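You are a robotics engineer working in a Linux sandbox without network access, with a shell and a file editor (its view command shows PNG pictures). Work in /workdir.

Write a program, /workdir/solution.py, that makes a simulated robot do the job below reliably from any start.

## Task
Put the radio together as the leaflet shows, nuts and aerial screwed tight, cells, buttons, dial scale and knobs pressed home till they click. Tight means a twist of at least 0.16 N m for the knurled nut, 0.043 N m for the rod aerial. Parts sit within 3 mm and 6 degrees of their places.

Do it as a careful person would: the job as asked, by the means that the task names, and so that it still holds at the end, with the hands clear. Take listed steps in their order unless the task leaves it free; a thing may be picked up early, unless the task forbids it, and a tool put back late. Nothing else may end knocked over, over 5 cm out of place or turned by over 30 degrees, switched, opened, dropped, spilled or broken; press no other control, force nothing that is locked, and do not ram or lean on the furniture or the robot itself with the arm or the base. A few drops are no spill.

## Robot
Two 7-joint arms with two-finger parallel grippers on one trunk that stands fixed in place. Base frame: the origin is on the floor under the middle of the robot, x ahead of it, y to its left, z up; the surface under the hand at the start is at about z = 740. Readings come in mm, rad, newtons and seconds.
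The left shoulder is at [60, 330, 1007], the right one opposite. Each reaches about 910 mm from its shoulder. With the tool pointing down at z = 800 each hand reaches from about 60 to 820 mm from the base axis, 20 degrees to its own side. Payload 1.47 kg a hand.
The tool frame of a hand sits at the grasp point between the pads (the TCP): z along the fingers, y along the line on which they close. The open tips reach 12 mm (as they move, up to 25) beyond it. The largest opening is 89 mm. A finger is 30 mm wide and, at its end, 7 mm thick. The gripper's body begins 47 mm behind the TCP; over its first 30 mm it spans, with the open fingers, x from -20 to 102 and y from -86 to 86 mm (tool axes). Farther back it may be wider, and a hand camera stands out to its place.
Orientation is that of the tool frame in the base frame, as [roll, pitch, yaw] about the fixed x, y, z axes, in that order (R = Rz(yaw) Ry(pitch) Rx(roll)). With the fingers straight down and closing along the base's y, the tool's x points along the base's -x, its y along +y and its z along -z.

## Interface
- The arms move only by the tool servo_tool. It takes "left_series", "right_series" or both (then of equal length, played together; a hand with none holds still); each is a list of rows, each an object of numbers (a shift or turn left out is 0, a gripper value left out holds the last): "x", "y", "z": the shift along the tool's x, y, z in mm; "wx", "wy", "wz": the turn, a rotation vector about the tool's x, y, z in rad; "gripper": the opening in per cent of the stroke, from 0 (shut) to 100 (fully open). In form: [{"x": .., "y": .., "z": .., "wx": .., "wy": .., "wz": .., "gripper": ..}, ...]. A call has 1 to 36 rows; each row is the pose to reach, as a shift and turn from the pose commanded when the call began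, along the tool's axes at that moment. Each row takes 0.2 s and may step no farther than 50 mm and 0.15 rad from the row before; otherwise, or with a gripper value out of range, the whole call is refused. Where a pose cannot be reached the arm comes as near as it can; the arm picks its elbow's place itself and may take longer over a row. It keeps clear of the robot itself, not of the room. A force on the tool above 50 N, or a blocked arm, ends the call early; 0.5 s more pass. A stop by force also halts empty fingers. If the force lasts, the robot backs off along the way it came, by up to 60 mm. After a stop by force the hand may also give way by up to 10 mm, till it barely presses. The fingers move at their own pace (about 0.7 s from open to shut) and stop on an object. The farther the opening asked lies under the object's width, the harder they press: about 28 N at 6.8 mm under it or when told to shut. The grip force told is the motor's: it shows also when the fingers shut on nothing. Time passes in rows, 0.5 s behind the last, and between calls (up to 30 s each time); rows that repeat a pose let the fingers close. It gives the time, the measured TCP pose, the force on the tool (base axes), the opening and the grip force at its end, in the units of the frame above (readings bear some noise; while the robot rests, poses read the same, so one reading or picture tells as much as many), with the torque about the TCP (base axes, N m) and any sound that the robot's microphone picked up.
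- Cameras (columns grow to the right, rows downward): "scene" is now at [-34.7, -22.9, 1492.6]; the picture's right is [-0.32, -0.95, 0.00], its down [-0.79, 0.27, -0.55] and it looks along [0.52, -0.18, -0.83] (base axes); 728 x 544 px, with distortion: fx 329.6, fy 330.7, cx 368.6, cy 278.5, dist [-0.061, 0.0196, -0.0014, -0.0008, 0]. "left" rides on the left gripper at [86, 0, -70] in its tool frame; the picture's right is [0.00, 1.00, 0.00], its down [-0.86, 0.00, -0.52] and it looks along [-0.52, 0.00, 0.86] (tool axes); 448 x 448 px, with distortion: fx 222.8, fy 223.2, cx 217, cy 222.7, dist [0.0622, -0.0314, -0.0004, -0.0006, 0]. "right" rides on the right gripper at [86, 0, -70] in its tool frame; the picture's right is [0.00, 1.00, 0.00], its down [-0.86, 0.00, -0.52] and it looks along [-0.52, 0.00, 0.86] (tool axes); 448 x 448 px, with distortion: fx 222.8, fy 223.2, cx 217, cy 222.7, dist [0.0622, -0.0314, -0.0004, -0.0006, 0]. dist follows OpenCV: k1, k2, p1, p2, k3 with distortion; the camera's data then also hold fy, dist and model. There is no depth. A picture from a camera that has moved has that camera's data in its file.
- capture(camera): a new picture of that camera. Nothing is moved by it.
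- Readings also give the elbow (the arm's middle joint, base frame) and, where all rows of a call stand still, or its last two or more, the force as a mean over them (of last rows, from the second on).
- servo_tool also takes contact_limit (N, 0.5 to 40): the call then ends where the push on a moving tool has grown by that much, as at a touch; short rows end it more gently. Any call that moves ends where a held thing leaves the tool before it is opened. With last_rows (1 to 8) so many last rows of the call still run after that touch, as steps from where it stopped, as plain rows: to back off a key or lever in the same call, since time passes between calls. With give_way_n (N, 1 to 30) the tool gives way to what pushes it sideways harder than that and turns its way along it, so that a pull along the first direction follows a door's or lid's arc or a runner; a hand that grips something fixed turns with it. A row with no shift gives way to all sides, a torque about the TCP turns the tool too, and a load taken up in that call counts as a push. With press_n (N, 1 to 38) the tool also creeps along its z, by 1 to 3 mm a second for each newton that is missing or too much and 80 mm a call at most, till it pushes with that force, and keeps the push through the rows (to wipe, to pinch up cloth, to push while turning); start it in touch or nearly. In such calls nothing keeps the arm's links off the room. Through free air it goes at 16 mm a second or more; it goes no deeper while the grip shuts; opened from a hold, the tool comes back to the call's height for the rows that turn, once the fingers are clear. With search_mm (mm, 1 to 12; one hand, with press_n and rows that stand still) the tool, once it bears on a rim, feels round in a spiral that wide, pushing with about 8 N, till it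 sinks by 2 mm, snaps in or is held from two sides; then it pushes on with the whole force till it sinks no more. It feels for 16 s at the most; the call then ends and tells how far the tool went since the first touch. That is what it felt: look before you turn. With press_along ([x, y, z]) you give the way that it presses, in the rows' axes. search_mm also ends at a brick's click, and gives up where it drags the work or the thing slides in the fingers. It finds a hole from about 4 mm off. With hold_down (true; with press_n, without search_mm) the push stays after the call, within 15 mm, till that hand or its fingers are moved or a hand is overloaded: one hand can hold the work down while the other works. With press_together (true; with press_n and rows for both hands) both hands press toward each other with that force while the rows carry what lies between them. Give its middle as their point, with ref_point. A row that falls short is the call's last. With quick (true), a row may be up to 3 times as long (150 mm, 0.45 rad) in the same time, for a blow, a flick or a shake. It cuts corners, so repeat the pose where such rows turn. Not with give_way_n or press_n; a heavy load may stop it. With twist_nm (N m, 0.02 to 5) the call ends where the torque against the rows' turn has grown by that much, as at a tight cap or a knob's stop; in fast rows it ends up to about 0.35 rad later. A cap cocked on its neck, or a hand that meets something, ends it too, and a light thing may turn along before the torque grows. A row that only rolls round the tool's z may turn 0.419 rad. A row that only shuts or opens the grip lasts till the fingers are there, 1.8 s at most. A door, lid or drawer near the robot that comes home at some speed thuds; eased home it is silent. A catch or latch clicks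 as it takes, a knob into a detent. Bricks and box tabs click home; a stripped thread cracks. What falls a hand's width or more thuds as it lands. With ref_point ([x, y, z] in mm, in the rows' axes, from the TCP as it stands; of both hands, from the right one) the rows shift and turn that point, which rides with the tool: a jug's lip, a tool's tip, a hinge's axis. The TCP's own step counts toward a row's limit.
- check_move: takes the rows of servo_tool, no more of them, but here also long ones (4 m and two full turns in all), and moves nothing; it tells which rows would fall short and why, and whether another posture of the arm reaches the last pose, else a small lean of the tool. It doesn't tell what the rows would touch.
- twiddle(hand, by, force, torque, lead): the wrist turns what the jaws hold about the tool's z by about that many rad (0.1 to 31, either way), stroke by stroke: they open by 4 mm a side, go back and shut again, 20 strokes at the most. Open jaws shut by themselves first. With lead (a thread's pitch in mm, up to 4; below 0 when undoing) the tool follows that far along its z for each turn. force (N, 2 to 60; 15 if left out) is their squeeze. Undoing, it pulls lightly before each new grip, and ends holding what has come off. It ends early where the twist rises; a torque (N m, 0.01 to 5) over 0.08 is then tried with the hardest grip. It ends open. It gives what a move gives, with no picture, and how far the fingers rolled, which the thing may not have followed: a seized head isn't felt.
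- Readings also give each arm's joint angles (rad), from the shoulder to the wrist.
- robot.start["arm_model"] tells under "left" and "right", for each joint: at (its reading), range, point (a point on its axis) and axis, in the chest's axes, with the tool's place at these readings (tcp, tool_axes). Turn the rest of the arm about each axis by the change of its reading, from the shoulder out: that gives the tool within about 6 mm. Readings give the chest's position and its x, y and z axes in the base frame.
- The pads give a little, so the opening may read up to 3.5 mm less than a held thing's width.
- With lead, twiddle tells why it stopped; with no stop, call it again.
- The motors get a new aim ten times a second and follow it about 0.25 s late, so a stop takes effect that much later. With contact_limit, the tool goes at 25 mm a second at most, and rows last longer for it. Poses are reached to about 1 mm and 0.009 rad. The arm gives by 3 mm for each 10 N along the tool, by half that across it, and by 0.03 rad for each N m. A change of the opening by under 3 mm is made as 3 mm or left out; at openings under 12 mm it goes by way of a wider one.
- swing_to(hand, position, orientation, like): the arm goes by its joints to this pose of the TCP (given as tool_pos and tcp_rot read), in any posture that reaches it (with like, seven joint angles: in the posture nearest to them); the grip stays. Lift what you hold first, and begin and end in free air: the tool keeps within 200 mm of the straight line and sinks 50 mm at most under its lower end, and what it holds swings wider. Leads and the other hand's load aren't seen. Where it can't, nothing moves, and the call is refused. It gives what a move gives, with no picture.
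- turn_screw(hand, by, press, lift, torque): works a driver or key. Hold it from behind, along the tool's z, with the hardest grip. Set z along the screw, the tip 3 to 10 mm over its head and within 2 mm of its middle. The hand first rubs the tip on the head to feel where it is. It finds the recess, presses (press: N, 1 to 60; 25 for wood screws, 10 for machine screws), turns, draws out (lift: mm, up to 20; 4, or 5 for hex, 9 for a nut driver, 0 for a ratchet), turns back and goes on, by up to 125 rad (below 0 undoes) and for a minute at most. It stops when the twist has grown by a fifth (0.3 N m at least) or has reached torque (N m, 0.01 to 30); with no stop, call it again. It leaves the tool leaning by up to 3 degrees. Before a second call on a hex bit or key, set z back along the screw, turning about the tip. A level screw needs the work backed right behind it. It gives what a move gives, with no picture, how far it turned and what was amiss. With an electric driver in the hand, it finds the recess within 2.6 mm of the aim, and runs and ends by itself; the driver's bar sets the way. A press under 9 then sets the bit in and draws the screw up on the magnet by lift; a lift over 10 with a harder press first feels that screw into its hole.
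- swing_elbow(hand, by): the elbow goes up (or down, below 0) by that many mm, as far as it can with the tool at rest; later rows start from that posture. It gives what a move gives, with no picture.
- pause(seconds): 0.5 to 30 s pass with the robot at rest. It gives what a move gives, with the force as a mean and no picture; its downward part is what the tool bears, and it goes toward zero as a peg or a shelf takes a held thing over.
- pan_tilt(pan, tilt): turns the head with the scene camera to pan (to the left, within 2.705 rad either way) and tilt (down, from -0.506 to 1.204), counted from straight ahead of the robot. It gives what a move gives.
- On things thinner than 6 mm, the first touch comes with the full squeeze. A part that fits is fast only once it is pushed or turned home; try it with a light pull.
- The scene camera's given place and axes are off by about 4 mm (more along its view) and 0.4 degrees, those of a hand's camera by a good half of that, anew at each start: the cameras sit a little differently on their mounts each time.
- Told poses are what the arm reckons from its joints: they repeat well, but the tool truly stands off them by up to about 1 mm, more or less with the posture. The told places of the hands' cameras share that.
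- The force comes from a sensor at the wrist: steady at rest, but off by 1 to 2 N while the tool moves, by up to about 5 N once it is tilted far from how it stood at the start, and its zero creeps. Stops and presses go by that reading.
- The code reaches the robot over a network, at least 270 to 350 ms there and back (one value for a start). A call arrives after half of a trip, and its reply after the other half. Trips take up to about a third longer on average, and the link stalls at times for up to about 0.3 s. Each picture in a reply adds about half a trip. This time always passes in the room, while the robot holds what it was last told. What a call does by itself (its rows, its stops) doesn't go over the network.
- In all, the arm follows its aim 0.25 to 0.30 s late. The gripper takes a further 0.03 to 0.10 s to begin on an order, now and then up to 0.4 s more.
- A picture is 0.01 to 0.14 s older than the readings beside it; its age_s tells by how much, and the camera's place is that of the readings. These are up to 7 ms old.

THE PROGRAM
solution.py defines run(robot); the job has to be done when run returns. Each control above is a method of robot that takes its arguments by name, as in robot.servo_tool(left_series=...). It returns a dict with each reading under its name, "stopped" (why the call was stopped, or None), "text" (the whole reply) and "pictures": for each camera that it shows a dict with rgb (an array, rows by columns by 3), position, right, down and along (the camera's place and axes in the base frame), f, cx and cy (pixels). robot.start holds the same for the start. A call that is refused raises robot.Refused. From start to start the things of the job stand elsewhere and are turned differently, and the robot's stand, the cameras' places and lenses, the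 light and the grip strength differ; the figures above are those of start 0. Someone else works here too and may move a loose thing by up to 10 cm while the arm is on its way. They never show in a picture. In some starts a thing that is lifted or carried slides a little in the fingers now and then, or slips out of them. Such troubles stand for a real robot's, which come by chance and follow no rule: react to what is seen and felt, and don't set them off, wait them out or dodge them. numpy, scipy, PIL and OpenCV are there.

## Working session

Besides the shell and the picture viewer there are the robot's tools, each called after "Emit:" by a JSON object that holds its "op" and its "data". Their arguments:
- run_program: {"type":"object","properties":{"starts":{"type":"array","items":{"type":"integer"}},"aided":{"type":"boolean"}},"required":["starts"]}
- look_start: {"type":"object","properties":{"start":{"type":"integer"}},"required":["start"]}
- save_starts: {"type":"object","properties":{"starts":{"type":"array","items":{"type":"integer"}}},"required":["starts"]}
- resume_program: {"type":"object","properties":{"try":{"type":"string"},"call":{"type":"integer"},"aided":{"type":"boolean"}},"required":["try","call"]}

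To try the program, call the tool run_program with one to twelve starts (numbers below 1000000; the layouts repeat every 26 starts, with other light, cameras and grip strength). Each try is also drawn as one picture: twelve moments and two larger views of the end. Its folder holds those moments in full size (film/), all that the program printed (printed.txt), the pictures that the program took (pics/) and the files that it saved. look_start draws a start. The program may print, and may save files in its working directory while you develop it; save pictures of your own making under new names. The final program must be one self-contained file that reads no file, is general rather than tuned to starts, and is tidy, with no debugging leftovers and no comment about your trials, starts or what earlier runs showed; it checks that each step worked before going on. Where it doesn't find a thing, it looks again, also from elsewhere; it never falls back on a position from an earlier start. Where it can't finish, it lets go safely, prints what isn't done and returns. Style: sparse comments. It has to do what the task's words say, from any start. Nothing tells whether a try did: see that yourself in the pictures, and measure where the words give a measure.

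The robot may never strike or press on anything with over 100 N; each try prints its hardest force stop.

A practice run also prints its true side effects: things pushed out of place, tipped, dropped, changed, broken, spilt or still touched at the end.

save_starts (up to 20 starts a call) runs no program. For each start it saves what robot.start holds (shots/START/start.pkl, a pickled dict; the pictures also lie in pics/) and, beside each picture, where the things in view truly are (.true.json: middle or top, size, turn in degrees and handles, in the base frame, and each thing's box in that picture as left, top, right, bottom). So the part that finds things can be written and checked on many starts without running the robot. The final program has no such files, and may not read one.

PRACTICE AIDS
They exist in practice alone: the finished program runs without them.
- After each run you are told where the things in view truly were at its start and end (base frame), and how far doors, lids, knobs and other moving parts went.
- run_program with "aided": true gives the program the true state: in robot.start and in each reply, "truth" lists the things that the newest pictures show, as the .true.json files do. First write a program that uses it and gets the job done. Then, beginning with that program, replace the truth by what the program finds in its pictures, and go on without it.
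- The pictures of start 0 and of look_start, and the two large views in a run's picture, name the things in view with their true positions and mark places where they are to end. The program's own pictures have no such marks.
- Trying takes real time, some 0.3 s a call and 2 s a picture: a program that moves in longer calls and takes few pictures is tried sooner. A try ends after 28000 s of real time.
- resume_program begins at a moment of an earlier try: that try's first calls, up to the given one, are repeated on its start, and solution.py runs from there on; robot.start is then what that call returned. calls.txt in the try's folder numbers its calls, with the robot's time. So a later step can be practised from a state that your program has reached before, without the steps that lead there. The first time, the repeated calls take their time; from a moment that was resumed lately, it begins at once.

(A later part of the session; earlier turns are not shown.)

Emit:
{"op": "run_program", "data": {"starts": [104,105,107,109,116,117,121,122,123], "aided": true}}

```text
start 104: the program ran to its end; ended at 5286 s after 3031 calls; force stops 0; side effects: ra cell0 on the floor; picture: runs/053_start104/film.png
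truly, at the start (base frame, mm): radio chassis middle [556.0, -286.0, 796.0], turned -90.0 degrees; transformer middle [701.0, 112.0, 755.0], turned -24.0 degrees; square speaker middle [278.0, -59.0, 750.0], turned -140.0 degrees; amplifier board middle [654.0, -13.0, 783.0], turned -90.0 degrees; tuner board middle [655.0, -89.0, 778.0], turned -90.0 degrees; ferrite rod middle [534.0, 65.0, 754.0], turned -90.0 degrees; radio cabinet middle [683.0, -544.0, 784.0], turned -123.0 degrees; control panel middle [489.0, -553.0, 750.0], turned 86.0 degrees; carrying handle middle [645.0, -295.0, 758.0], turned -90.0 degrees; radio cell middle [759.0, 71.0, 753.0], turned 39.0 degrees; radio cell middle [374.0, 96.0, 753.0], turned 59.0 degrees; radio cell middle [620.0, 113.0, 761.0], turned -40.0 degrees; knurled nut middle [711.0, -270.0, 746.0], turned 161.0 degrees; knurled nut middle [405.0, -104.0, 746.0], turned 156.0 degrees; red band button middle [602.0, -67.0, 754.0], turned -171.0 degrees; yellow band button middle [708.0, -129.0, 746.0], turned -19.0 degrees
truly, at the end (base frame, mm): radio chassis middle [561.0, -284.0, 796.0], turned -99.0 degrees; radio cabinet middle [561.0, -284.0, 790.0], turned -99.0 degrees; control panel middle [561.0, -284.0, 839.0], turned -99.0 degrees; carrying handle middle [561.0, -285.0, 856.0], turned -99.0 degrees; knurled nut middle [572.0, -210.0, 848.0], turned 166.0 degrees; knurled nut middle [549.0, -358.0, 848.0], turned -62.0 degrees; red band button middle [598.0, -235.0, 845.0], turned 49.0 degrees; volume knob middle [543.0, -220.0, 847.0], turned -118.0 degrees; tuning knob middle [524.0, -339.0, 847.0], turned -180.0 degrees; dial scale middle [533.0, -280.0, 850.0], turned 81.0 degrees; rod aerial middle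 [583.0, -332.0, 899.0], turned -124.0 degrees; battery carton middle [455.0, 518.0, 748.0], turned -95.0 degrees; brown return box right front ear middle [438.0, 615.0, 741.0], turned to -0.0 degrees (shut 90.0, open 0.0); earphone case middle [580.0, 513.0, 750.0], turned -90.0 degrees; brown return box right side middle [528.0, 615.0, 741.0], turned to 0.0 degrees (shut 90.0, open 0.0); brown return box inner wall middle [390.0, 728.0, 741.0], turned to 0.0 degrees (shut 90.0, open 0.0)
truly, parts that move: brown return box right front ear turns from 90 (shut) to 0 (open) degrees: -0 at the start, -0 to -0 on the way, -0 at the end; brown return box right side turns from 90 (shut) to 0 (open) degrees: 0 at the start, 0 to 0 on the way, 0 at the end; brown return box inner wall turns from 90 (shut) to 0 (open) degrees: 0 at the start, 0 to 0 on the way, 0 at the end
17 done; Not fitted amplifier / Not fitted cell / Not fitted rod / Not done: amplifier, cell, rod ; real 6360 cpu 452 MB 518 calls 3031 in calls 5791

start 105: the program ran to its end; ended at 4130 s after 2011 calls; force stops 0; side effects: ra aerial is still touched; picture: runs/053_start105/film.png
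truly, at the start (base frame, mm): radio chassis middle [440.0, -455.0, 796.0], turned -162.0 degrees; transformer middle [705.0, -51.0, 751.0], turned 3.0 degrees; square speaker middle [755.0, 3.0, 750.0], turned 37.0 degrees; amplifier board middle [654.0, -113.0, 783.0], turned -90.0 degrees; tuner board middle [655.0, -189.0, 778.0], turned -90.0 degrees; ferrite rod middle [739.0, -244.0, 746.0], turned -79.0 degrees; radio cabinet middle [657.0, -698.0, 784.0], turned -41.0 degrees; control panel middle [382.0, -668.0, 750.0], turned -138.0 degrees; carrying handle middle [654.0, -407.0, 758.0], turned -94.0 degrees; radio cell middle [335.0, -75.0, 753.0], turned -140.0 degrees; radio cell middle [606.0, -231.0, 761.0], turned 173.0 degrees; radio cell middle [593.0, 103.0, 753.0], turned -7.0 degrees; knurled nut middle [704.0, -118.0, 746.0], turned 39.0 degrees; knurled nut middle [476.0, 52.0, 746.0], turned 94.0 degrees; red band button middle [330.0, -8.0, 746.0], turned 137.0 degrees; yellow band button middle [515.0, -11.0, 754.0], turned -126.0 degrees
truly, at the end (base frame, mm): radio chassis middle [479.0, -450.0, 796.0], turned -174.0 degrees; radio cabinet middle [479.0, -450.0, 790.0], turned -175.0 degrees; control panel middle [478.0, -450.0, 839.0], turned -175.0 degrees; carrying handle middle [478.0, -450.0, 856.0], turned 5.0 degrees; knurled nut middle [553.0, -442.0, 848.0], turned -167.0 degrees; knurled nut middle [404.0, -457.0, 848.0], turned -141.0 degrees; red band button middle [535.0, -474.0, 845.0], turned -127.0 degrees; yellow band button middle [509.0, -476.0, 845.0], turned 113.0 degrees; blue band button middle [483.0, -479.0, 845.0], turned 72.0 degrees; volume knob middle [535.0, -417.0, 847.0], turned 147.0 degrees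; tuning knob middle [416.0, -428.0, 847.0], turned -121.0 degrees; dial scale middle [476.0, -422.0, 850.0], turned -174.0 degrees; rod aerial middle [330.0, -640.0, 1003.0], turned -128.0 degrees; battery carton middle [455.0, 418.0, 748.0], turned -95.0 degrees; brown return box right front ear middle [438.0, 515.0, 741.0], turned to -0.0 degrees (shut 90.0, open 0.0); brown return box inner wall middle [391.0, 628.0, 741.0], turned to 0.0 degrees (shut 90.0, open 0.0)
truly, parts that move: brown return box right front ear turns from 90 (shut) to 0 (open) degrees: -0 at the start, -0 to -0 on the way, -0 at the end; brown return box inner wall turns from 90 (shut) to 0 (open) degrees: 0 at the start, 0 to 0 on the way, 0 at the end
18 done; Not fitted rod / Not fitted aerial / Not done: rod, aerial ; real 5603 cpu 738 MB 485 calls 2011 in calls 4715

start 107: the program ran to its end; ended at 4241 s after 2492 calls; force stops 0; side effects: none; picture: runs/053_start107/film.png
truly, at the start (base frame, mm): radio chassis middle [529.0, -406.0, 796.0], turned -86.0 degrees; transformer middle [701.0, -393.0, 751.0], turned -133.0 degrees; square speaker middle [551.0, 13.0, 758.0], turned -154.0 degrees; amplifier board middle [654.0, -113.0, 783.0], turned -90.0 degrees; tuner board middle [655.0, -189.0, 778.0], turned -90.0 degrees; ferrite rod middle [798.0, -28.0, 746.0], turned 81.0 degrees; radio cabinet middle [703.0, -673.0, 784.0], turned -103.0 degrees; control panel middle [386.0, -711.0, 750.0], turned 10.0 degrees; carrying handle middle [645.0, -467.0, 758.0], turned -78.0 degrees; radio cell middle [752.0, -46.0, 753.0], turned 101.0 degrees; radio cell middle [316.0, 10.0, 753.0], turned 7.0 degrees; radio cell middle [535.0, -265.0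, 761.0], turned 149.0 degrees; knurled nut middle [478.0, -95.0, 754.0], turned 171.0 degrees; knurled nut middle [404.0, -195.0, 746.0], turned 49.0 degrees; red band button middle [381.0, -22.0, 746.0], turned -15.0 degrees; yellow band button middle [405.0, 37.0, 746.0], turned -32.0 degrees
truly, at the end (base frame, mm): radio chassis middle [535.0, -409.0, 796.0], turned -90.0 degrees; radio cabinet middle [535.0, -409.0, 790.0], turned -90.0 degrees; control panel middle [535.0, -409.0, 839.0], turned -90.0 degrees; carrying handle middle [535.0, -409.0, 856.0], turned -90.0 degrees; knurled nut middle [518.0, -361.0, 844.0], turned 135.0 degrees; knurled nut middle [535.0, -334.0, 848.0], turned 154.0 degrees; red band button middle [565.0, -355.0, 845.0], turned 59.0 degrees; yellow band button middle [564.0, -381.0, 845.0], turned 147.0 degrees; volume knob middle [360.0, -150.0, 748.0], turned -5.0 degrees; tuning knob middle [507.0, -469.0, 847.0], turned 139.0 degrees; dial scale middle [507.0, -409.0, 850.0], turned 90.0 degrees; rod aerial middle [564.0, -453.0, 899.0], turned -23.0 degrees; battery carton middle [455.0, 418.0, 748.0], turned -95.0 degrees; brown return box right front ear middle [438.0, 515.0, 741.0], turned to -0.0 degrees (shut 90.0, open 0.0); brown return box inner wall middle [391.0, 628.0, 741.0], turned to 0.0 degrees (shut 90.0, open 0.0); brown return box wall top middle [415.0, 628.0, 741.0], turned to -0.0 degrees (shut 90.0, open 0.0)
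truly, parts that move: brown return box right front ear turns from 90 (shut) to 0 (open) degrees: -0 at the start, -0 to -0 on the way, -0 at the end; brown return box inner wall turns from 90 (shut) to 0 (open) degrees: 0 at the start, 0 to 0 on the way, 0 at the end; brown return box wall top turns from 90 (shut) to 0 (open) degrees: -0 at the start, -0 to -0 on the way, -0 at the end
17 done; Not fitted rod / Not fitted nut / Not fitted volume knob / Not done: rod, nut, volume knob ; real 5873 cpu 421 MB 452 calls 2492 in calls 5308

start 109: the program ran to its end; ended at 1640 s after 832 calls; force stops 0; side effects: none; picture: runs/053_start109/film.png
truly, at the start (base frame, mm): radio chassis middle [419.0, -288.0, 796.0], turned -67.0 degrees; transformer middle [732.0, 83.0, 751.0], turned 26.0 degrees; square speaker middle [360.0, 96.0, 750.0], turned -112.0 degrees; amplifier board middle [654.0, -13.0, 783.0], turned -90.0 degrees; tuner board middle [655.0, -89.0, 778.0], turned -90.0 degrees; ferrite rod middle [804.0, 28.0, 746.0], turned -160.0 degrees; radio cabinet middle [703.0, -617.0, 784.0], turned 100.0 degrees; control panel middle [431.0, -552.0, 750.0], turned -156.0 degrees; carrying handle middle [645.0, -295.0, 758.0], turned -90.0 degrees; radio cell middle [529.0, -120.0, 761.0], turned -35.0 degrees; radio cell middle [700.0, -281.0, 753.0], turned -56.0 degrees; radio cell middle [376.0, -142.0, 753.0], turned 52.0 degrees; knurled nut middle [364.0, -74.0, 746.0], turned 111.0 degrees; knurled nut middle [320.0, -127.0, 746.0], turned 157.0 degrees; red band button middle [460.0, 113.0, 754.0], turned -85.0 degrees; yellow band button middle [538.0, -344.0, 746.0], turned -47.0 degrees
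truly, at the end (base frame, mm): radio chassis middle [327.0, 72.0, 796.0], turned 1.0 degrees; transformer middle [285.0, 72.0, 762.0], turned 1.0 degrees; square speaker middle [290.0, 46.0, 780.0], turned 1.0 degrees; amplifier board middle [365.0, 65.0, 786.0], turned 1.0 degrees; tuner board middle [368.0, 40.0, 781.0], turned 1.0 degrees; ferrite rod middle [336.0, 80.0, 772.0], turned -1.0 degrees; radio cabinet middle [539.0, -751.0, 784.0], turned 90.0 degrees; control panel middle [431.0, -552.0, 750.0], turned -156.0 degrees; carrying handle middle [647.0, -295.0, 758.0], turned -89.0 degrees; radio cell middle [327.0, 97.0, 764.0], turned 1.0 degrees; radio cell middle [380.0, 98.0, 764.0], turned 1.0 degrees; radio cell middle [274.0, 96.0, 764.0], turned 1.0 degrees; knurled nut middle [364.0, -74.0, 746.0], turned 111.0 degrees; knurled nut middle [320.0, -127.0, 746.0], turned 157.0 degrees; red band button middle [462.0, 113.0, 754.0], turned -85.0 degrees; yellow band button middle [538.0, -344.0, 746.0], turned -47.0 degrees
7 done; Not fitted rod / Not done: rod, cabinet, panel, handle, nut, nut, red button, yellow bu ; real 1922 cpu 263 MB 452 calls 832 in calls 1511

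start 116: the program ran to its end; ended at 6232 s after 3361 calls; force stops 0; side effects: ra nut0 on the floor; ra key yellow on the floor; picture: runs/053_start116/film.png
truly, at the start (base frame, mm): radio chassis middle [538.0, -358.0, 796.0], turned -94.0 degrees; transformer middle [531.0, 179.0, 751.0], turned -72.0 degrees; square speaker middle [833.0, 34.0, 750.0], turned -111.0 degrees; amplifier board middle [695.0, -58.0, 783.0], turned -89.0 degrees; tuner board middle [697.0, -134.0, 778.0], turned -89.0 degrees; ferrite rod middle [384.0, -300.0, 746.0], turned -124.0 degrees; radio cabinet middle [781.0, -609.0, 784.0], turned 173.0 degrees; control panel middle [492.0, -625.0, 750.0], turned 119.0 degrees; carrying handle middle [661.0, -424.0, 758.0], turned -92.0 degrees; radio cell middle [604.0, 68.0, 761.0], turned 52.0 degrees; radio cell middle [358.0, -153.0, 753.0], turned -3.0 degrees; radio cell middle [714.0, -348.0, 753.0], turned 69.0 degrees; knurled nut middle [444.0, -409.0, 746.0], turned 39.0 degrees; knurled nut middle [661.0, 126.0, 746.0], turned 28.0 degrees; red band button middle [348.0, -75.0, 746.0], turned -124.0 degrees; yellow band button middle [367.0, -196.0, 746.0], turned 52.0 degrees
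truly, at the end (base frame, mm): radio chassis middle [516.0, -369.0, 796.0], turned -93.0 degrees; transformer middle [531.0, 179.0, 751.0], turned -72.0 degrees; radio cabinet middle [515.0, -369.0, 790.0], turned -92.0 degrees; control panel middle [515.0, -369.0, 839.0], turned -92.0 degrees; carrying handle middle [516.0, -369.0, 856.0], turned -93.0 degrees; knurled nut middle [519.0, -294.0, 848.0], turned -72.0 degrees; red band button middle [547.0, -316.0, 845.0], turned -98.0 degrees; volume knob middle [490.0, -308.0, 847.0], turned -49.0 degrees; tuning knob middle [485.0, -428.0, 847.0], turned -14.0 degrees; dial scale middle [487.0, -368.0, 850.0], turned 87.0 degrees; rod aerial middle [543.0, -414.0, 899.0], turned 22.0 degrees; battery carton middle [505.0, 468.0, 748.0], turned -95.0 degrees; brown return box right front ear middle [488.0, 565.0, 741.0], turned to -0.0 degrees (shut 90.0, open 0.0); brown return box inner wall middle [441.0, 678.0, 741.0], turned to 0.0 degrees (shut 90.0, open 0.0); brown return box wall top middle [465.0, 678.0, 741.0], turned to -0.0 degrees (shut 90.0, open 0.0); brown return box right side middle [578.0, 565.0, 741.0], turned to 0.0 degrees (shut 90.0, open 0.0)
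truly, parts that move: brown return box right front ear turns from 90 (shut) to 0 (open) degrees: -0 at the start, -0 to -0 on the way, -0 at the end; brown return box inner wall turns from 90 (shut) to 0 (open) degrees: 0 at the start, 0 to 0 on the way, 0 at the end; brown return box wall top turns from 90 (shut) to 0 (open) degrees: -0 at the start, -0 to -0 on the way, -0 at the end; brown return box right side turns from 90 (shut) to 0 (open) degrees: 0 at the start, 0 to 0 on the way, 0 at the end
15 done; Not fitted transformer / Not fitted tuner / Not fitted cell / Not fitted nut / Not fitted yellow button / Not done: transformer, tuner, cell, nut, yellow button ; real 6482 cpu 631 MB 592 calls 3361 in calls 5714

start 117: the program ran to its end; ended at 5512 s after 3008 calls; force stops 0; side effects: ra aerial is still touched; picture: runs/053_start117/film.png
truly, at the start (base frame, mm): radio chassis middle [504.0, -333.0, 796.0], turned -158.0 degrees; transformer middle [445.0, 79.0, 751.0], turned -34.0 degrees; square speaker middle [434.0, -92.0, 750.0], turned -22.0 degrees; amplifier board middle [704.0, -63.0, 783.0], turned -90.0 degrees; tuner board middle [705.0, -139.0, 778.0], turned -90.0 degrees; ferrite rod middle [619.0, 149.0, 746.0], turned 96.0 degrees; radio cabinet middle [757.0, -619.0, 784.0], turned 21.0 degrees; control panel middle [522.0, -613.0, 750.0], turned -154.0 degrees; carrying handle middle [696.0, -332.0, 758.0], turned -100.0 degrees; radio cell middle [532.0, -186.0, 761.0], turned 132.0 degrees; radio cell middle [832.0, 15.0, 753.0], turned 74.0 degrees; radio cell middle [750.0, 90.0, 753.0], turned 8.0 degrees; knurled nut middle [661.0, -161.0, 754.0], turned 84.0 degrees; knurled nut middle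 [519.0, -481.0, 746.0], turned -146.0 degrees; red band button middle [626.0, -198.0, 754.0], turned 106.0 degrees; yellow band button middle [706.0, 33.0, 754.0], turned -13.0 degrees
truly, at the end (base frame, mm): radio chassis middle [608.0, -316.0, 796.0], turned -131.0 degrees; radio cabinet middle [608.0, -316.0, 790.0], turned -131.0 degrees; control panel middle [607.0, -316.0, 839.0], turned -131.0 degrees; carrying handle middle [607.0, -316.0, 856.0], turned 49.0 degrees; knurled nut middle [625.0, -267.0, 849.0], turned 157.0 degrees; knurled nut middle [657.0, -259.0, 848.0], turned 99.0 degrees; red band button middle [665.0, -294.0, 845.0], turned -145.0 degrees; volume knob middle [390.0, -151.0, 748.0], turned 76.0 degrees; tuning knob middle [547.0, -343.0, 847.0], turned 97.0 degrees; dial scale middle [586.0, -298.0, 850.0], turned -131.0 degrees; rod aerial middle [293.0, -619.0, 1028.0], turned -125.0 degrees; battery carton middle [505.0, 468.0, 748.0], turned -95.0 degrees; brown return box right front ear middle [488.0, 565.0, 741.0], turned to -0.0 degrees (shut 90.0, open 0.0); brown return box inner wall middle [440.0, 678.0, 741.0], turned to 0.0 degrees (shut 90.0, open 0.0); brown return box wall top middle [465.0, 678.0, 741.0], turned to -0.0 degrees (shut 90.0, open 0.0); brown return box right side middle [578.0, 565.0, 741.0], turned to 0.0 degrees (shut 90.0, open 0.0)
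truly, parts that move: brown return box right front ear turns from 90 (shut) to 0 (open) degrees: -0 at the start, -0 to -0 on the way, -0 at the end; brown return box inner wall turns from 90 (shut) to 0 (open) degrees: 0 at the start, 0 to 0 on the way, 0 at the end; brown return box wall top turns from 90 (shut) to 0 (open) degrees: -0 at the start, -0 to -0 on the way, -0 at the end; brown return box right side turns from 90 (shut) to 0 (open) degrees: 0 at the start, 0 to 0 on the way, 0 at the end
17 done; Not fitted nut / Not fitted volume knob / Not fitted aerial / Not done: nut, volume knob, aerial ; real 7969 cpu 512 MB 585 calls 3008 in calls 7293

start 121: the program ran to its end; ended at 4402 s after 2252 calls; force stops 0; side effects: ra key yellow on the floor; picture: runs/053_start121/film.png
truly, at the start (base frame, mm): radio chassis middle [357.0, -366.0, 796.0], turned -8.0 degrees; transformer middle [406.0, -64.0, 751.0], turned -4.0 degrees; square speaker middle [703.0, 40.0, 756.0], turned -169.0 degrees; amplifier board middle [662.0, -23.0, 783.0], turned -88.0 degrees; tuner board middle [666.0, -99.0, 778.0], turned -88.0 degrees; ferrite rod middle [496.0, 29.0, 754.0], turned 178.0 degrees; radio cabinet middle [638.0, -618.0, 784.0], turned 81.0 degrees; control panel middle [392.0, -533.0, 750.0], turned -142.0 degrees; carrying handle middle [640.0, -388.0, 758.0], turned 171.0 degrees; radio cell middle [521.0, -205.0, 757.0], turned 110.0 degrees; radio cell middle [556.0, 197.0, 753.0], turned -8.0 degrees; radio cell middle [491.0, -305.0, 753.0], turned -122.0 degrees; knurled nut middle [374.0, -267.0, 746.0], turned 128.0 degrees; knurled nut middle [457.0, -125.0, 750.0], turned 47.0 degrees; red band button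 middle [519.0, -363.0, 746.0], turned -41.0 degrees; yellow band button middle [716.0, -143.0, 748.0], turned -88.0 degrees
truly, at the end (base frame, mm): radio chassis middle [347.0, -357.0, 796.0], turned -13.0 degrees; radio cabinet middle [347.0, -357.0, 790.0], turned -13.0 degrees; control panel middle [347.0, -357.0, 839.0], turned -13.0 degrees; carrying handle middle [347.0, -357.0, 856.0], turned 167.0 degrees; knurled nut middle [274.0, -339.0, 848.0], turned -75.0 degrees; knurled nut middle [420.0, -374.0, 848.0], turned 136.0 degrees; red band button middle [301.0, -316.0, 845.0], turned -139.0 degrees; blue band button middle [352.0, -328.0, 845.0], turned -179.0 degrees; volume knob middle [283.0, -371.0, 847.0], turned 125.0 degrees; tuning knob middle [400.0, -397.0, 847.0], turned 128.0 degrees; dial scale middle [341.0, -384.0, 850.0], turned -13.0 degrees; rod aerial middle [502.0, -266.0, 794.0], turned -110.0 degrees; battery carton middle [455.0, 518.0, 748.0], turned -95.0 degrees; brown return box right front ear middle [438.0, 615.0, 741.0], turned to -0.0 degrees (shut 90.0, open 0.0); earphone case middle [580.0, 513.0, 750.0], turned -90.0 degrees; brown return box right side middle [528.0, 615.0, 741.0], turned to 0.0 degrees (shut 90.0, open 0.0)
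truly, parts that move: brown return box right front ear turns from 90 (shut) to 0 (open) degrees: -0 at the start, -0 to -0 on the way, -0 at the end; brown return box right side turns from 90 (shut) to 0 (open) degrees: 0 at the start, 0 to 0 on the way, 0 at the end
18 done; Not fitted yellow button / Not fitted aerial / Not done: yellow button, aerial ; real 4913 cpu 257 MB 453 calls 2252 in calls 4537

start 122: the program ran to its end; ended at 4858 s after 2782 calls; force stops 0; side effects: none; picture: runs/053_start122/film.png
truly, at the start (base frame, mm): radio chassis middle [590.0, -322.0, 796.0], turned -89.0 degrees; transformer middle [358.0, -129.0, 751.0], turned -108.0 degrees; square speaker middle [753.0, 112.0, 756.0], turned 66.0 degrees; amplifier board middle [704.0, -13.0, 783.0], turned -90.0 degrees; tuner board middle [705.0, -89.0, 778.0], turned -90.0 degrees; ferrite rod middle [536.0, -181.0, 746.0], turned 2.0 degrees; radio cabinet middle [715.0, -612.0, 784.0], turned -48.0 degrees; control panel middle [436.0, -558.0, 750.0], turned -21.0 degrees; carrying handle middle [704.0, -369.0, 758.0], turned -109.0 degrees; radio cell middle [508.0, 15.0, 761.0], turned -128.0 degrees; radio cell middle [613.0, 218.0, 753.0], turned -37.0 degrees; radio cell middle [536.0, 95.0, 761.0], turned -4.0 degrees; knurled nut middle [386.0, -372.0, 746.0], turned -144.0 degrees; knurled nut middle [401.0, -197.0, 746.0], turned -166.0 degrees; yellow band button middle [494.0, -230.0, 746.0], turned -175.0 degrees; blue band button middle [703.0, -241.0, 746.0], turned 143.0 degrees
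truly, at the end (base frame, mm): radio chassis middle [600.0, -322.0, 796.0], turned -89.0 degrees; radio cabinet middle [600.0, -322.0, 790.0], turned -89.0 degrees; control panel middle [600.0, -322.0, 839.0], turned -89.0 degrees; carrying handle middle [601.0, -322.0, 856.0], turned 91.0 degrees; knurled nut middle [598.0, -247.0, 848.0], turned 146.0 degrees; knurled nut middle [602.0, -397.0, 848.0], turned -12.0 degrees; red band button middle [628.0, -267.0, 845.0], turned 11.0 degrees; volume knob middle [583.0, -263.0, 849.0], turned -87.0 degrees; tuning knob middle [574.0, -383.0, 847.0], turned -91.0 degrees; dial scale middle [600.0, -304.0, 846.0], turned -60.0 degrees; rod aerial middle [630.0, -365.0, 899.0], turned -102.0 degrees; battery carton middle [505.0, 518.0, 748.0], turned -95.0 degrees; brown return box right front ear middle [488.0, 615.0, 741.0], turned to -0.0 degrees (shut 90.0, open 0.0)
truly, parts that move: brown return box right front ear turns from 90 (shut) to 0 (open) degrees: -0 at the start, -0 to -0 on the way, -0 at the end
17 done; Not fitted cell / Not fitted dial scale / Not fitted volume knob / Not done: cell, dial scale, volume knob ; real 6902 cpu 451 MB 483 calls 2782 in calls 6326

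start 123: the program ran to its end; ended at 6370 s after 3301 calls; force stops 0; side effects: none; picture: runs/053_start123/film.png
truly, at the start (base frame, mm): radio chassis middle [516.0, -303.0, 796.0], turned 83.0 degrees; transformer middle [478.0, 182.0, 751.0], turned -86.0 degrees; square speaker middle [724.0, 101.0, 750.0], turned -80.0 degrees; amplifier board middle [654.0, -13.0, 783.0], turned -90.0 degrees; tuner board middle [655.0, -89.0, 778.0], turned -90.0 degrees; ferrite rod middle [735.0, -5.0, 746.0], turned 108.0 degrees; radio cabinet middle [768.0, -562.0, 784.0], turned -146.0 degrees; control panel middle [451.0, -625.0, 750.0], turned 177.0 degrees; carrying handle middle [393.0, -352.0, 758.0], turned 62.0 degrees; radio cell middle [464.0, -167.0, 761.0], turned -87.0 degrees; radio cell middle [353.0, -150.0, 753.0], turned -103.0 degrees; radio cell middle [376.0, -110.0, 753.0], turned 113.0 degrees; knurled nut middle [685.0, 174.0, 746.0], turned 160.0 degrees; knurled nut middle [735.0, -258.0, 746.0], turned -6.0 degrees; red band button middle [607.0, -171.0, 754.0], turned -167.0 degrees; yellow band button middle [492.0, -106.0, 754.0], turned -49.0 degrees
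truly, at the end (base frame, mm): radio chassis middle [502.0, -329.0, 797.0], turned 88.0 degrees; amplifier board middle [568.0, -313.0, 745.0], turned -2.0 degrees; radio cabinet middle [502.0, -329.0, 792.0], turned 88.0 degrees; control panel middle [501.0, -329.0, 841.0], turned 88.0 degrees; carrying handle middle [501.0, -330.0, 858.0], turned -92.0 degrees; knurled nut middle [504.0, -254.0, 851.0], turned 63.0 degrees; knurled nut middle [500.0, -404.0, 849.0], turned -90.0 degrees; red band button middle [471.0, -383.0, 845.0], turned -58.0 degrees; yellow band button middle [471.0, -357.0, 845.0], turned 119.0 degrees; blue band button middle [472.0, -331.0, 846.0], turned 78.0 degrees; volume knob middle [527.0, -390.0, 849.0], turned 108.0 degrees; tuning knob middle [531.0, -270.0, 850.0], turned 166.0 degrees; dial scale middle [529.0, -330.0, 852.0], turned 89.0 degrees; rod aerial middle [472.0, -285.0, 900.0], turned 169.0 degrees; battery carton middle [455.0, 518.0, 748.0], turned -95.0 degrees; brown return box right front ear middle [438.0, 615.0, 741.0], turned to -0.0 degrees (shut 90.0, open 0.0)
truly, parts that move: brown return box right front ear turns from 90 (shut) to 0 (open) degrees: -0 at the start, -0 to -0 on the way, -0 at the end
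17 done; Not fitted transformer / Not fitted amplifier / Not fitted cell / Not done: transformer, amplifier, cell ; real 8164 cpu 615 MB 493 calls 3301 in calls 7429
```

```bash
cd /workdir && for s in 104 105 107 109 116 117 121 122 123; do echo "== $s"; grep -v "^    \[" runs/053_start$s/dev.txt | grep -E "^[a-z ]+: |^Not fitted|DROP|^the " | grep -v "test drop" | awk '{if($0==p){c++}else{if(p!="")print p, (c>1?"x"c:""); p=$0;c=1}}END{print p,c}' | awk '/DROP/{d=$0; buf=""; next} /^Not fitted/{print d; printf "%s", buf; print; buf=""; next} {buf=buf "     " $0 "\n"}' | cut -c1-120; done
```

```text
== 104
  DROP amplifier [-92.86  37.5  171.94] 
     amplifier: the amplifier does not go in x8
Not fitted amplifier 
  DROP cell [-40.97 -44.01 166.38] 
     cell: the cell is nowhere to be seen x7
Not fitted cell 
  DROP rod [-11.95   7.78 167.96] 
     rod: the rod is nowhere to be seen x8
Not fitted rod 
== 105
  DROP rod [  8.47 -16.31 143.04] 
     rod: no hand can get at the rod x8
Not fitted rod 
  DROP aerial [ -9.65 -40.45 111.44] 
     aerial: the aerial is nowhere to be seen x5
     aerial: no hand can get at the aerial x2
     aerial: the aerial is nowhere to be seen 
Not fitted aerial 1
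== 107
  DROP rod [ 23.45  11.99 170.99] 
     rod: the fingers found 12.8 mm, not the rod 
     rod: no hand can get at the rod 
     rod: the fingers found 13.2 mm, not the rod 
     rod: the right hand met something over the rod 
     rod: no hand can get at the rod x4
Not fitted rod 
  DROP nut [-56.95 -20.65  70.85] 
     nut: no hand can get at the nut x8
Not fitted nut 
  DROP volume knob [-44.49 -44.63  70.26] 
     volume knob: the volume knob does not go in x8
Not fitted volume knob 
== 109
  DROP rod [  7.16   9.94 150.09] 
     rod: the left hand met something over the rod 
     rod: the rod has turned in the right hand x2
     rod: the radio is not where it was x5
Not fitted rod 
== 116

     transformer: the transformer is nowhere to be seen x9
Not fitted transformer 
  DROP tuner [ 17.62 -28.73 173.63] 
     tuner: the tuner is nowhere to be seen x8
Not fitted tuner 
  DROP cell [-44.23 -26.35 158.66] 
     cell: no hand can get at the cell x8
Not fitted cell 
  DROP nut [-12.08 -49.58  68.49] 
     nut: the nut is nowhere to be seen x9
Not fitted nut 
  DROP red button [-106.34   -5.97   80.54] 
     yellow button: the yellow button is nowhere to be seen x9
Not fitted yellow button 
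== 117
  DROP nut [-34.87 -34.08  74.07] 
     nut: no hand can get at the nut 
     nut: the left hand met something over the nut x2
     nut: no hand can get at the nut x3
     nut: the nut does not stay in sight 
     nut: no hand can get at the nut 
Not fitted nut 
  DROP volume knob [-69.46 -99.55  79.66] 
     volume knob: the volume knob does not go in x8
Not fitted volume knob 
  DROP aerial [  1.85   5.62 137.95] 
     aerial: the aerial is nowhere to be seen x8
Not fitted aerial 1
== 121
  DROP yellow button [-36.26  37.34  85.36] 
     yellow button: the yellow button is nowhere to be seen x7
Not fitted yellow button 
  DROP aerial [132.33 122.77 113.46] 
     aerial: the aerial is nowhere to be seen x8
Not fitted aerial 1
== 122
  DROP cell [-15.41  13.4  150.85] 
     cell: the right hand met something over the cell x2
     cell: the right hand met something on its way 
     cell: the cell is nowhere to be seen x4
     cell: the right hand met something on its way 
Not fitted cell 
  DROP dial scale [-41.48 -26.82  76.9 ] 
     dial scale: no hand can get at the dial scale x7
     dial scale: the dial scale cannot be held as its place asks 
Not fitted dial scale 
  DROP volume knob [-107.59  -67.85   73.69] 
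     volume knob: the volume knob does not go in x7
     volume knob: the volume knob is not home 
Not fitted volume knob 
== 123
  DROP transformer [ -8.44  -1.98 163.1 ] 
     transformer: the transformer does not stay in sight 
     transformer: the transformer is nowhere to be seen x7
Not fitted transformer 
  DROP amplifier [122.7  -46.77 198.19] 
     amplifier: the amplifier has slipped out of the left hand 
     amplifier: the amplifier does not go in x7
Not fitted amplifier 
  DROP cell [ 14.73  23.34 154.21] 
     cell: the right hand met something on its way 
     cell: no hand can get at the cell x2
     cell: the cell is nowhere to be seen x3
     cell: no hand can get at the cell 
     cell: the cell is nowhere to be seen 
Not fitted cell 
```

```bash
cd /workdir && grep -v "^    \[" runs/053_start116/dev.txt | head -40 | cut -c1-900; echo; grep -v "^    \[" runs/050_start116/dev.txt | head -14 | cut -c1-900; grep -v "^    \[" runs/052_start116/dev.txt | head -14 | cut -c1-900
```

```text
right [ 1.31 -0.54  0.29 -2.84 -6.39  0.43]
left [ 1.15 -4.41 -4.1  -3.83 -3.29 -0.62]
survey tray 0.56 [617, -72, 760] | leaflet 0.00 [920, -242, 871] | cabinet 0.66 [782, -611, 784] | panel 0.68 [493, -627, 750] | chassis 0.47 [542, -361, 797] | handle 0.63 [662, -427, 758] | cell 0.65 [714, -349, 752] | cell 0.64 [607, 69, 760] | cell 0.44 [359, -154, 752] | rod 0.70 [385, -302, 746] | speaker 0.62 [839, 35, 750] | amplifier 0.18 [694, -60, 784] | tuner 0.28 [697, -135, 778] | dial scale 0.63 [578, -88, 756] | nut 0.72 [444, -410, 747] | nut 0.37 [665, 127, 747] | red button 0.35 [348, -77, 746] | blue button 0.54 [767, -78, 746] | yellow button 0.59 [368, -197, 746] | tuning knob 0.45 [703, 16, 756] | volume knob 0.30 [534, 179, 751] | transformer 0.44 [535, 179, 751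] | aerial 0.28 [702, -196, 802]
ways [np.float64(0.35), np.float64(0.17)]
calibrate 4 [-0.48 -0.39  0.51 -4.12 -4.01  2.27] [ 537.83 -358.24  739.89] -93.66971596478295
  room panel 1.1 1.1
  room handle 0.0 0.0
  room nut 0.1 0.5
  room aerial 2.2 2.2
=== 0 transformer at call 37
  locate transformer False
  locate transformer False
  locate transformer False
  locate transformer False
  locate transformer False
  locate transformer False
  locate transformer False
  locate transformer False
  locate transformer False
  locate transformer False
  locate transformer False
  locate transformer False
  locate transformer False
  locate transformer False
  locate transformer False
  locate transformer False
  locate transformer False
transformer: the transformer is nowhere to be seen
  locate transformer False
  locate transformer False
  locate transformer False
  locate transformer False
  locate transformer False
  locate transformer False
  locate transformer False
  locate transformer False
  locate transformer False
  locate transformer False
  locate transformer False
transformer: the transformer is nowhere to be seen

right [ 1.33 -0.54  0.27 -2.82 -6.33  0.35]
left [ 1.12 -1.52 -2.9   2.74 -0.33  1.23]
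survey tray 0.59 [616, -74, 760] | leaflet 0.00 [919, -243, 871] | cabinet 0.67 [782, -611, 784] | panel 0.67 [493, -627, 750] | chassis 0.47 [541, -360, 797] | handle 0.63 [662, -427, 758] | cell 0.67 [607, 68, 760] | cell 0.65 [714, -349, 752] | cell 0.51 [359, -153, 752] | rod 0.71 [385, -302, 746] | speaker 0.63 [838, 34, 750] | amplifier 0.22 [698, -58, 783] | tuner 0.32 [697, -135, 778] | dial scale 0.64 [577, -89, 757] | nut 0.72 [444, -411, 747] | nut 0.42 [664, 126, 747] | red button 0.42 [349, -77, 746] | blue button 0.59 [767, -79, 746] | yellow button 0.59 [368, -197, 746] | tuning knob 0.55 [702, 15, 756] | volume knob 0.40 [504, 23, 756] | transformer 0.39 [534, 178, 751] | aerial 0.39 [702, -195, 802]
ways [np.float64(0.44), np.float64(0.2)]
calibrate 4 [-0.71 -0.12  0.43 -3.36 -4.62  1.94] [ 537.99 -358.14  740.  ] -93.65068377837018
  room panel 1.1 1.1
  room handle 0.0 0.0
  room nut 0.1 0.5
  room aerial 2.2 2.2
=== 0 transformer at call 37
  locate transformer True 0.45 [529.86 178.83 750.9 ] moved [-3.99  0.67  0.  ] tilt 0.0 
  load kept 0.55 [ 0.05 -0.02  0.04 -0.36  0.01  0.42]
  radio 0.54 [ 0.19 -0.3   0.08  0.3 ]
  load kept 0.39 [ 0.14 -0.1   0.12 -0.07 -0.06  0.08]
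right [ 1.31 -0.39  0.31 -2.78 -6.5   0.54]
left [ 1.85 -0.02 -4.81 -0.73 -5.87 -0.51]
survey tray 0.60 [614, -72, 760] | leaflet 0.00 [918, -243, 871] | cabinet 0.67 [782, -611, 784] | panel 0.67 [493, -627, 750] | chassis 0.47 [539, -360, 797] | handle 0.63 [662, -427, 758] | cell 0.70 [605, 68, 760] | cell 0.68 [714, -349, 752] | cell 0.56 [358, -153, 752] | rod 0.73 [385, -301, 746] | speaker 0.62 [836, 35, 750] | amplifier 0.31 [696, -58, 783] | tuner 0.32 [697, -135, 778] | dial scale 0.68 [576, -88, 758] | nut 0.73 [444, -410, 747] | nut 0.61 [663, 126, 747] | red button 0.53 [348, -76, 746] | blue button 0.66 [767, -78, 746] | yellow button 0.65 [368, -197, 746] | tuning knob 0.62 [701, 16, 756] | volume knob 0.43 [503, 23, 756] | transformer 0.43 [533, 180, 751] | aerial 0.45 [701, -195, 802]
ways [np.float64(0.51), np.float64(0.23)]
calibrate 4 [-0.54 -0.3   0.35 -3.96 -5.11  1.77] [ 537.88 -358.27  739.99] -93.61667151596333
  room panel 1.1 1.1
  room handle 0.0 0.0
  room nut 0.1 0.5
  room aerial 2.2 2.2
=== 0 transformer at call 37
  locate transformer True 0.41 [530.24 178.48 750.9 ] moved [-2.62 -1.77  0.  ] tilt 0.0 
  DROP transformer [-160.5    -2.49  154.39]
transformer: test drop
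  locate transformer True 0.62 [ 567.16 -175.46  754.55] moved [21.6  22.37 -3.45] tilt 90.0 
```

```bash
cd /workdir && cat src/60_world.py
```

```text
# ---------------------------------------------------------------- what lies where

LARGE = ['tray', 'leaflet', 'cabinet', 'panel', 'chassis', 'handle']
SMALL = ['cell', 'cell', 'cell', 'rod', 'speaker', 'amplifier', 'tuner', 'dial scale', 'nut', 'nut',
         'red button', 'blue button', 'yellow button', 'tuning knob', 'volume knob', 'transformer', 'aerial']
GOOD = 0.35


def around(point, radius):
    return lambda points: np.linalg.norm((points - point)[..., :2], axis=-1) < radius


def levelled(T, height=TABLE):
    return pose((*T[:2, 3], height)) @ turn(Z, heading(T[:3, 0]))


def unspun(thing):
    """A round part's pose, spun about its axis so that its y axis is level."""
    R = thing.pose[:3, :3]
    if thing.kind in ROLLERS or thing.kind in ROUND:
        axis = R[:, 0 if thing.kind in ROLLERS else 2]
        y = unit(np.cross(Z, axis) + 1e-6 * R[:, 1])
        R = np.c_[axis, y, np.cross(axis, y)] if thing.kind in ROLLERS else np.c_[np.cross(y, axis), y, axis]
    return pose(thing.pose[:3, 3], rot(rotvec(R)))


def right_way(thing, views, others, before):
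    """The thing as found, or its look-alike the other way round or up where the pictures speak for that."""
    kind = thing.kind
    if kind == 'dial scale':
        up = thing if thing.pose[2, 2] > 0 else settle(Thing(kind, upside_down(thing)), views, others, 0.05 * (thing.pose[2, 2] > -0.9999) + 1e-3)
        if blank_side(up.pose, views):
            thing.pose = upside_down(thing) if up is thing else thing.pose
        else:
            thing.pose = max((up.pose @ S for S in spins(Z, 2)), key=lambda T: redness(kind, T, views))
    elif kind in TWO_WAY:
        flipped = settle(Thing(kind, thing.pose @ turn(Z, 180), thing.shape), views, others, 0.03 * (abs(thing.pose[2, :3]).max() < 0.9999))
        if kind in TELLS and abs(facing(thing, views)) > 0.03:
            return thing if facing(thing, views) > 0 else flipped
        return max((thing, flipped), key=lambda find: find.quality if before is None else find.pose[:3, 0] @ before[:3, 0])
    elif kind in BOARDS and not racked(thing):
        thing.pose = board_way(thing, views, before)
    elif kind in CAPS and bore_down(thing, views) < 0:
        thing.pose = upside_down(thing)
    elif kind == 'nut':
        flipped = settle(Thing(kind, upside_down(thing)), views, others, 0.1 * (abs(thing.pose[2, :3]).max() < 0.9999))
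        return max((thing, flipped), key=lambda find: find.quality * sum(len(view.visible_edges(find.shape, find.pose, others)) for view in views))
    return thing


class World:
    def __init__(self):
        self.things, self.doubt, self.failures = [Thing(kind) for kind in LARGE + SMALL], 0, []
        self.table = np.array([600, -290])  # its middle, roughly, till it is measured

    def first(self, kind):
        return next(thing for thing in self.things if thing.kind == kind)

    def besides(self, *these):
        return [thing for thing in self.things if thing not in these and thing.pose is not None]

    def radio(self):
        return [thing for thing in self.besides() if thing.mounted]

    def from_edge(self, points):
        """How far inside the table's outline points are."""
        return (TABLE_SIZE / 2 - np.abs(points[..., :2] - self.table)).min(-1)

    def measure_table(self, views):
        """Places the table's outline where it takes in the most of the table's colour and the least else."""
        points = np.concatenate([view.table_points(np.argwhere(view.fingers == 0)[::2, ::-1])[:, :2] for view in views])
        votes = np.concatenate([view.on_table[view.fingers == 0][::2] > 4.6 for view in views]) - 0.35
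        xs, ys = np.arange(-100, 1400, 6), np.arange(-1400, 1000, 6)
        total, count = (np.histogram2d(*points.T, (xs, ys), weights=weights)[0] for weights in (votes, None))
        merit = cv2.blur(total / np.maximum(count, 1), (TABLE_SIZE[::-1] // 6).tolist(), borderType=cv2.BORDER_CONSTANT)
        i, j = np.unravel_index(merit.argmax(), merit.shape)
        self.table = np.array([xs[i], ys[j]])

    def move_radio(self, base, T):
        change = T @ inv(base.pose)
        for thing in self.radio():
            thing.pose = change @ thing.pose

    def close_up(self):
        """From here on the chassis stands for itself with the cabinet on, and what is inside is out of sight."""
        for thing in self.besides(self.first('chassis')):
            thing.pose = None if thing.mounted else thing.pose
        self.first('chassis').shape = shape_of('case')

    def decks(self, kind):
        """The things on which a part of this kind may lie, each with the height of its top."""
        return [(thing, thing.pose[2, 3] + DECKS[thing.kind]) for thing in self.besides()
                if thing.kind in DECKS and thing.kind != kind and kind not in FLAT]

    def levels(self, kind):
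        """The heights at which a part may rest: on the table, on a deck or on what stands on the chassis."""
        return [TABLE, *(top for _, top in self.decks(kind))] * 4 + [TABLE + height for height in (24, 37, 51, 64, 80, 92, 110) if self.radio()]

    def ground(self, points, kind, below=np.inf):
        height = np.full(np.shape(points)[:-1], TABLE)
        for deck, top in self.decks(kind):
            if top < below:
                height = np.maximum(height, top * (np.abs(apply(inv(deck.pose), points)[..., :2]) < deck.shape.high[:2]).all(-1))
        return height

    def laid_flat(self, thing):
        """The nearest pose in which one of the thing's axes is plumb and it lies on the ground if it nearly does."""
        T = unspun(thing)
        axis = T[:3, np.abs(T[2, :3]).argmax()]
        flat = Thing(thing.kind, pose(thing.middle, align(axis, Z * np.sign(axis[2])) @ T[:3, :3]) @ pose(-thing.shape.middle))
        height = lowest(flat) - self.ground(thing.middle, thing.kind, thing.middle[2])
        return shifted(flat.pose, -Z * height * (height < 4))

    def find(self, thing, views, inside=lambda points: True, least=GOOD / 2, enough=GOOD + 0.1):
        """Searches the free pixels for a thing, and moves it to the best find if that is good enough."""
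        best, others, tray = Thing(thing.kind), self.besides(thing), self.first('tray')
        home = tray.pose @ HOMES[thing.kind] if tray.pose is not None and thing.kind in HOMES else None
        hints = [T for T in (thing.pose, home, thing.seat) if T is not None and inside(T[:3, 3])]
        for count, keep, lean in ((1500, 6, 0), (4000, 10, 0.5), (4000, 10, 0.15)):
            if best.quality < enough:
                found = search(thing.kind, views, self, inside, others, () if lean else hints, count, keep, lean * (thing.kind not in FLAT))
                found = [find for find in found if find.quality > best.quality + lean / 10 and (thing.kind not in BOARDS or find.pose[2, 2] > -0.7)]
                best = found[0] if found else best
        if best.pose is None:
            return False
        if thing.kind in BOARDS:
            best = right_way(best, views, others, thing.pose)
        if thing.kind not in FLAT and not racked(best):
            flat = settle(Thing(thing.kind, self.laid_flat(best)), views, others)
            if flat.quality > best.quality - (0.1 if gap(flat.pose, unspun(best))[1] < (20 if thing.kind in CAPS else 6) else 0.03):
                flat.pose, best = self.laid_flat(flat), flat
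        best = right_way(best, views, others, thing.pose)
        if best.quality >= least:
            thing.pose, thing.quality = shifted(unspun(best), Z * max(0, TABLE - lowest(best))), best.quality
        return best.quality >= least

    def discover(self, things, views):
        """Finds things in turn; what is known and each good find are kept out of the searches."""
        known = self.besides(*things)
        for thing in things:
            for view in views:
                view.cover(known)
            thing.pose, thing.quality = None, 0
            if self.find(thing, views) and (thing.quality > GOOD or thing.kind in LARGE):
                known.append(thing)

    def room(self, points, thing):
        """How far points, seen from above, lie from the table's edge and from all but one thing."""
        flat = points * (1, 1, 0)
        gaps = [other.shape.distance(apply(inv(other.pose), flat + Z * (lowest(other) + 3))) for other in self.besides(thing)]
        return np.min([self.from_edge(points), *gaps], axis=0)

    def distances(self, points, things):
        """How far each point is from the table, the walls and things."""
        walls = (self.table - points[:, :2]) * (1, -1) + TABLE_SIZE / 2
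        return np.min([points[:, 2] - TABLE, *walls.T, *(thing.shape.distance(apply(inv(thing.pose), points)) for thing in things)], axis=0)

    def clearance(self, points, things, limit=30.0):
        """How far points stay from the table, the walls and things, up to the limit."""
        low, high = points.min(0), points.max(0)
        least = min(limit, *self.distances(np.array([low, high]), []))
        for thing in things:
            shape, middle = thing.shape, thing.middle
            if np.linalg.norm(middle - np.clip(middle, low, high)) < shape.radius + least:
                local = apply(inv(thing.pose), points)
                local = local[(np.abs(local - shape.middle) < shape.high - shape.middle + max(least, 0)).all(1)]
                if len(local):
                    least = min(least, shape.distance(local[::len(local) // 4000 + 1]).min())
        return least
```

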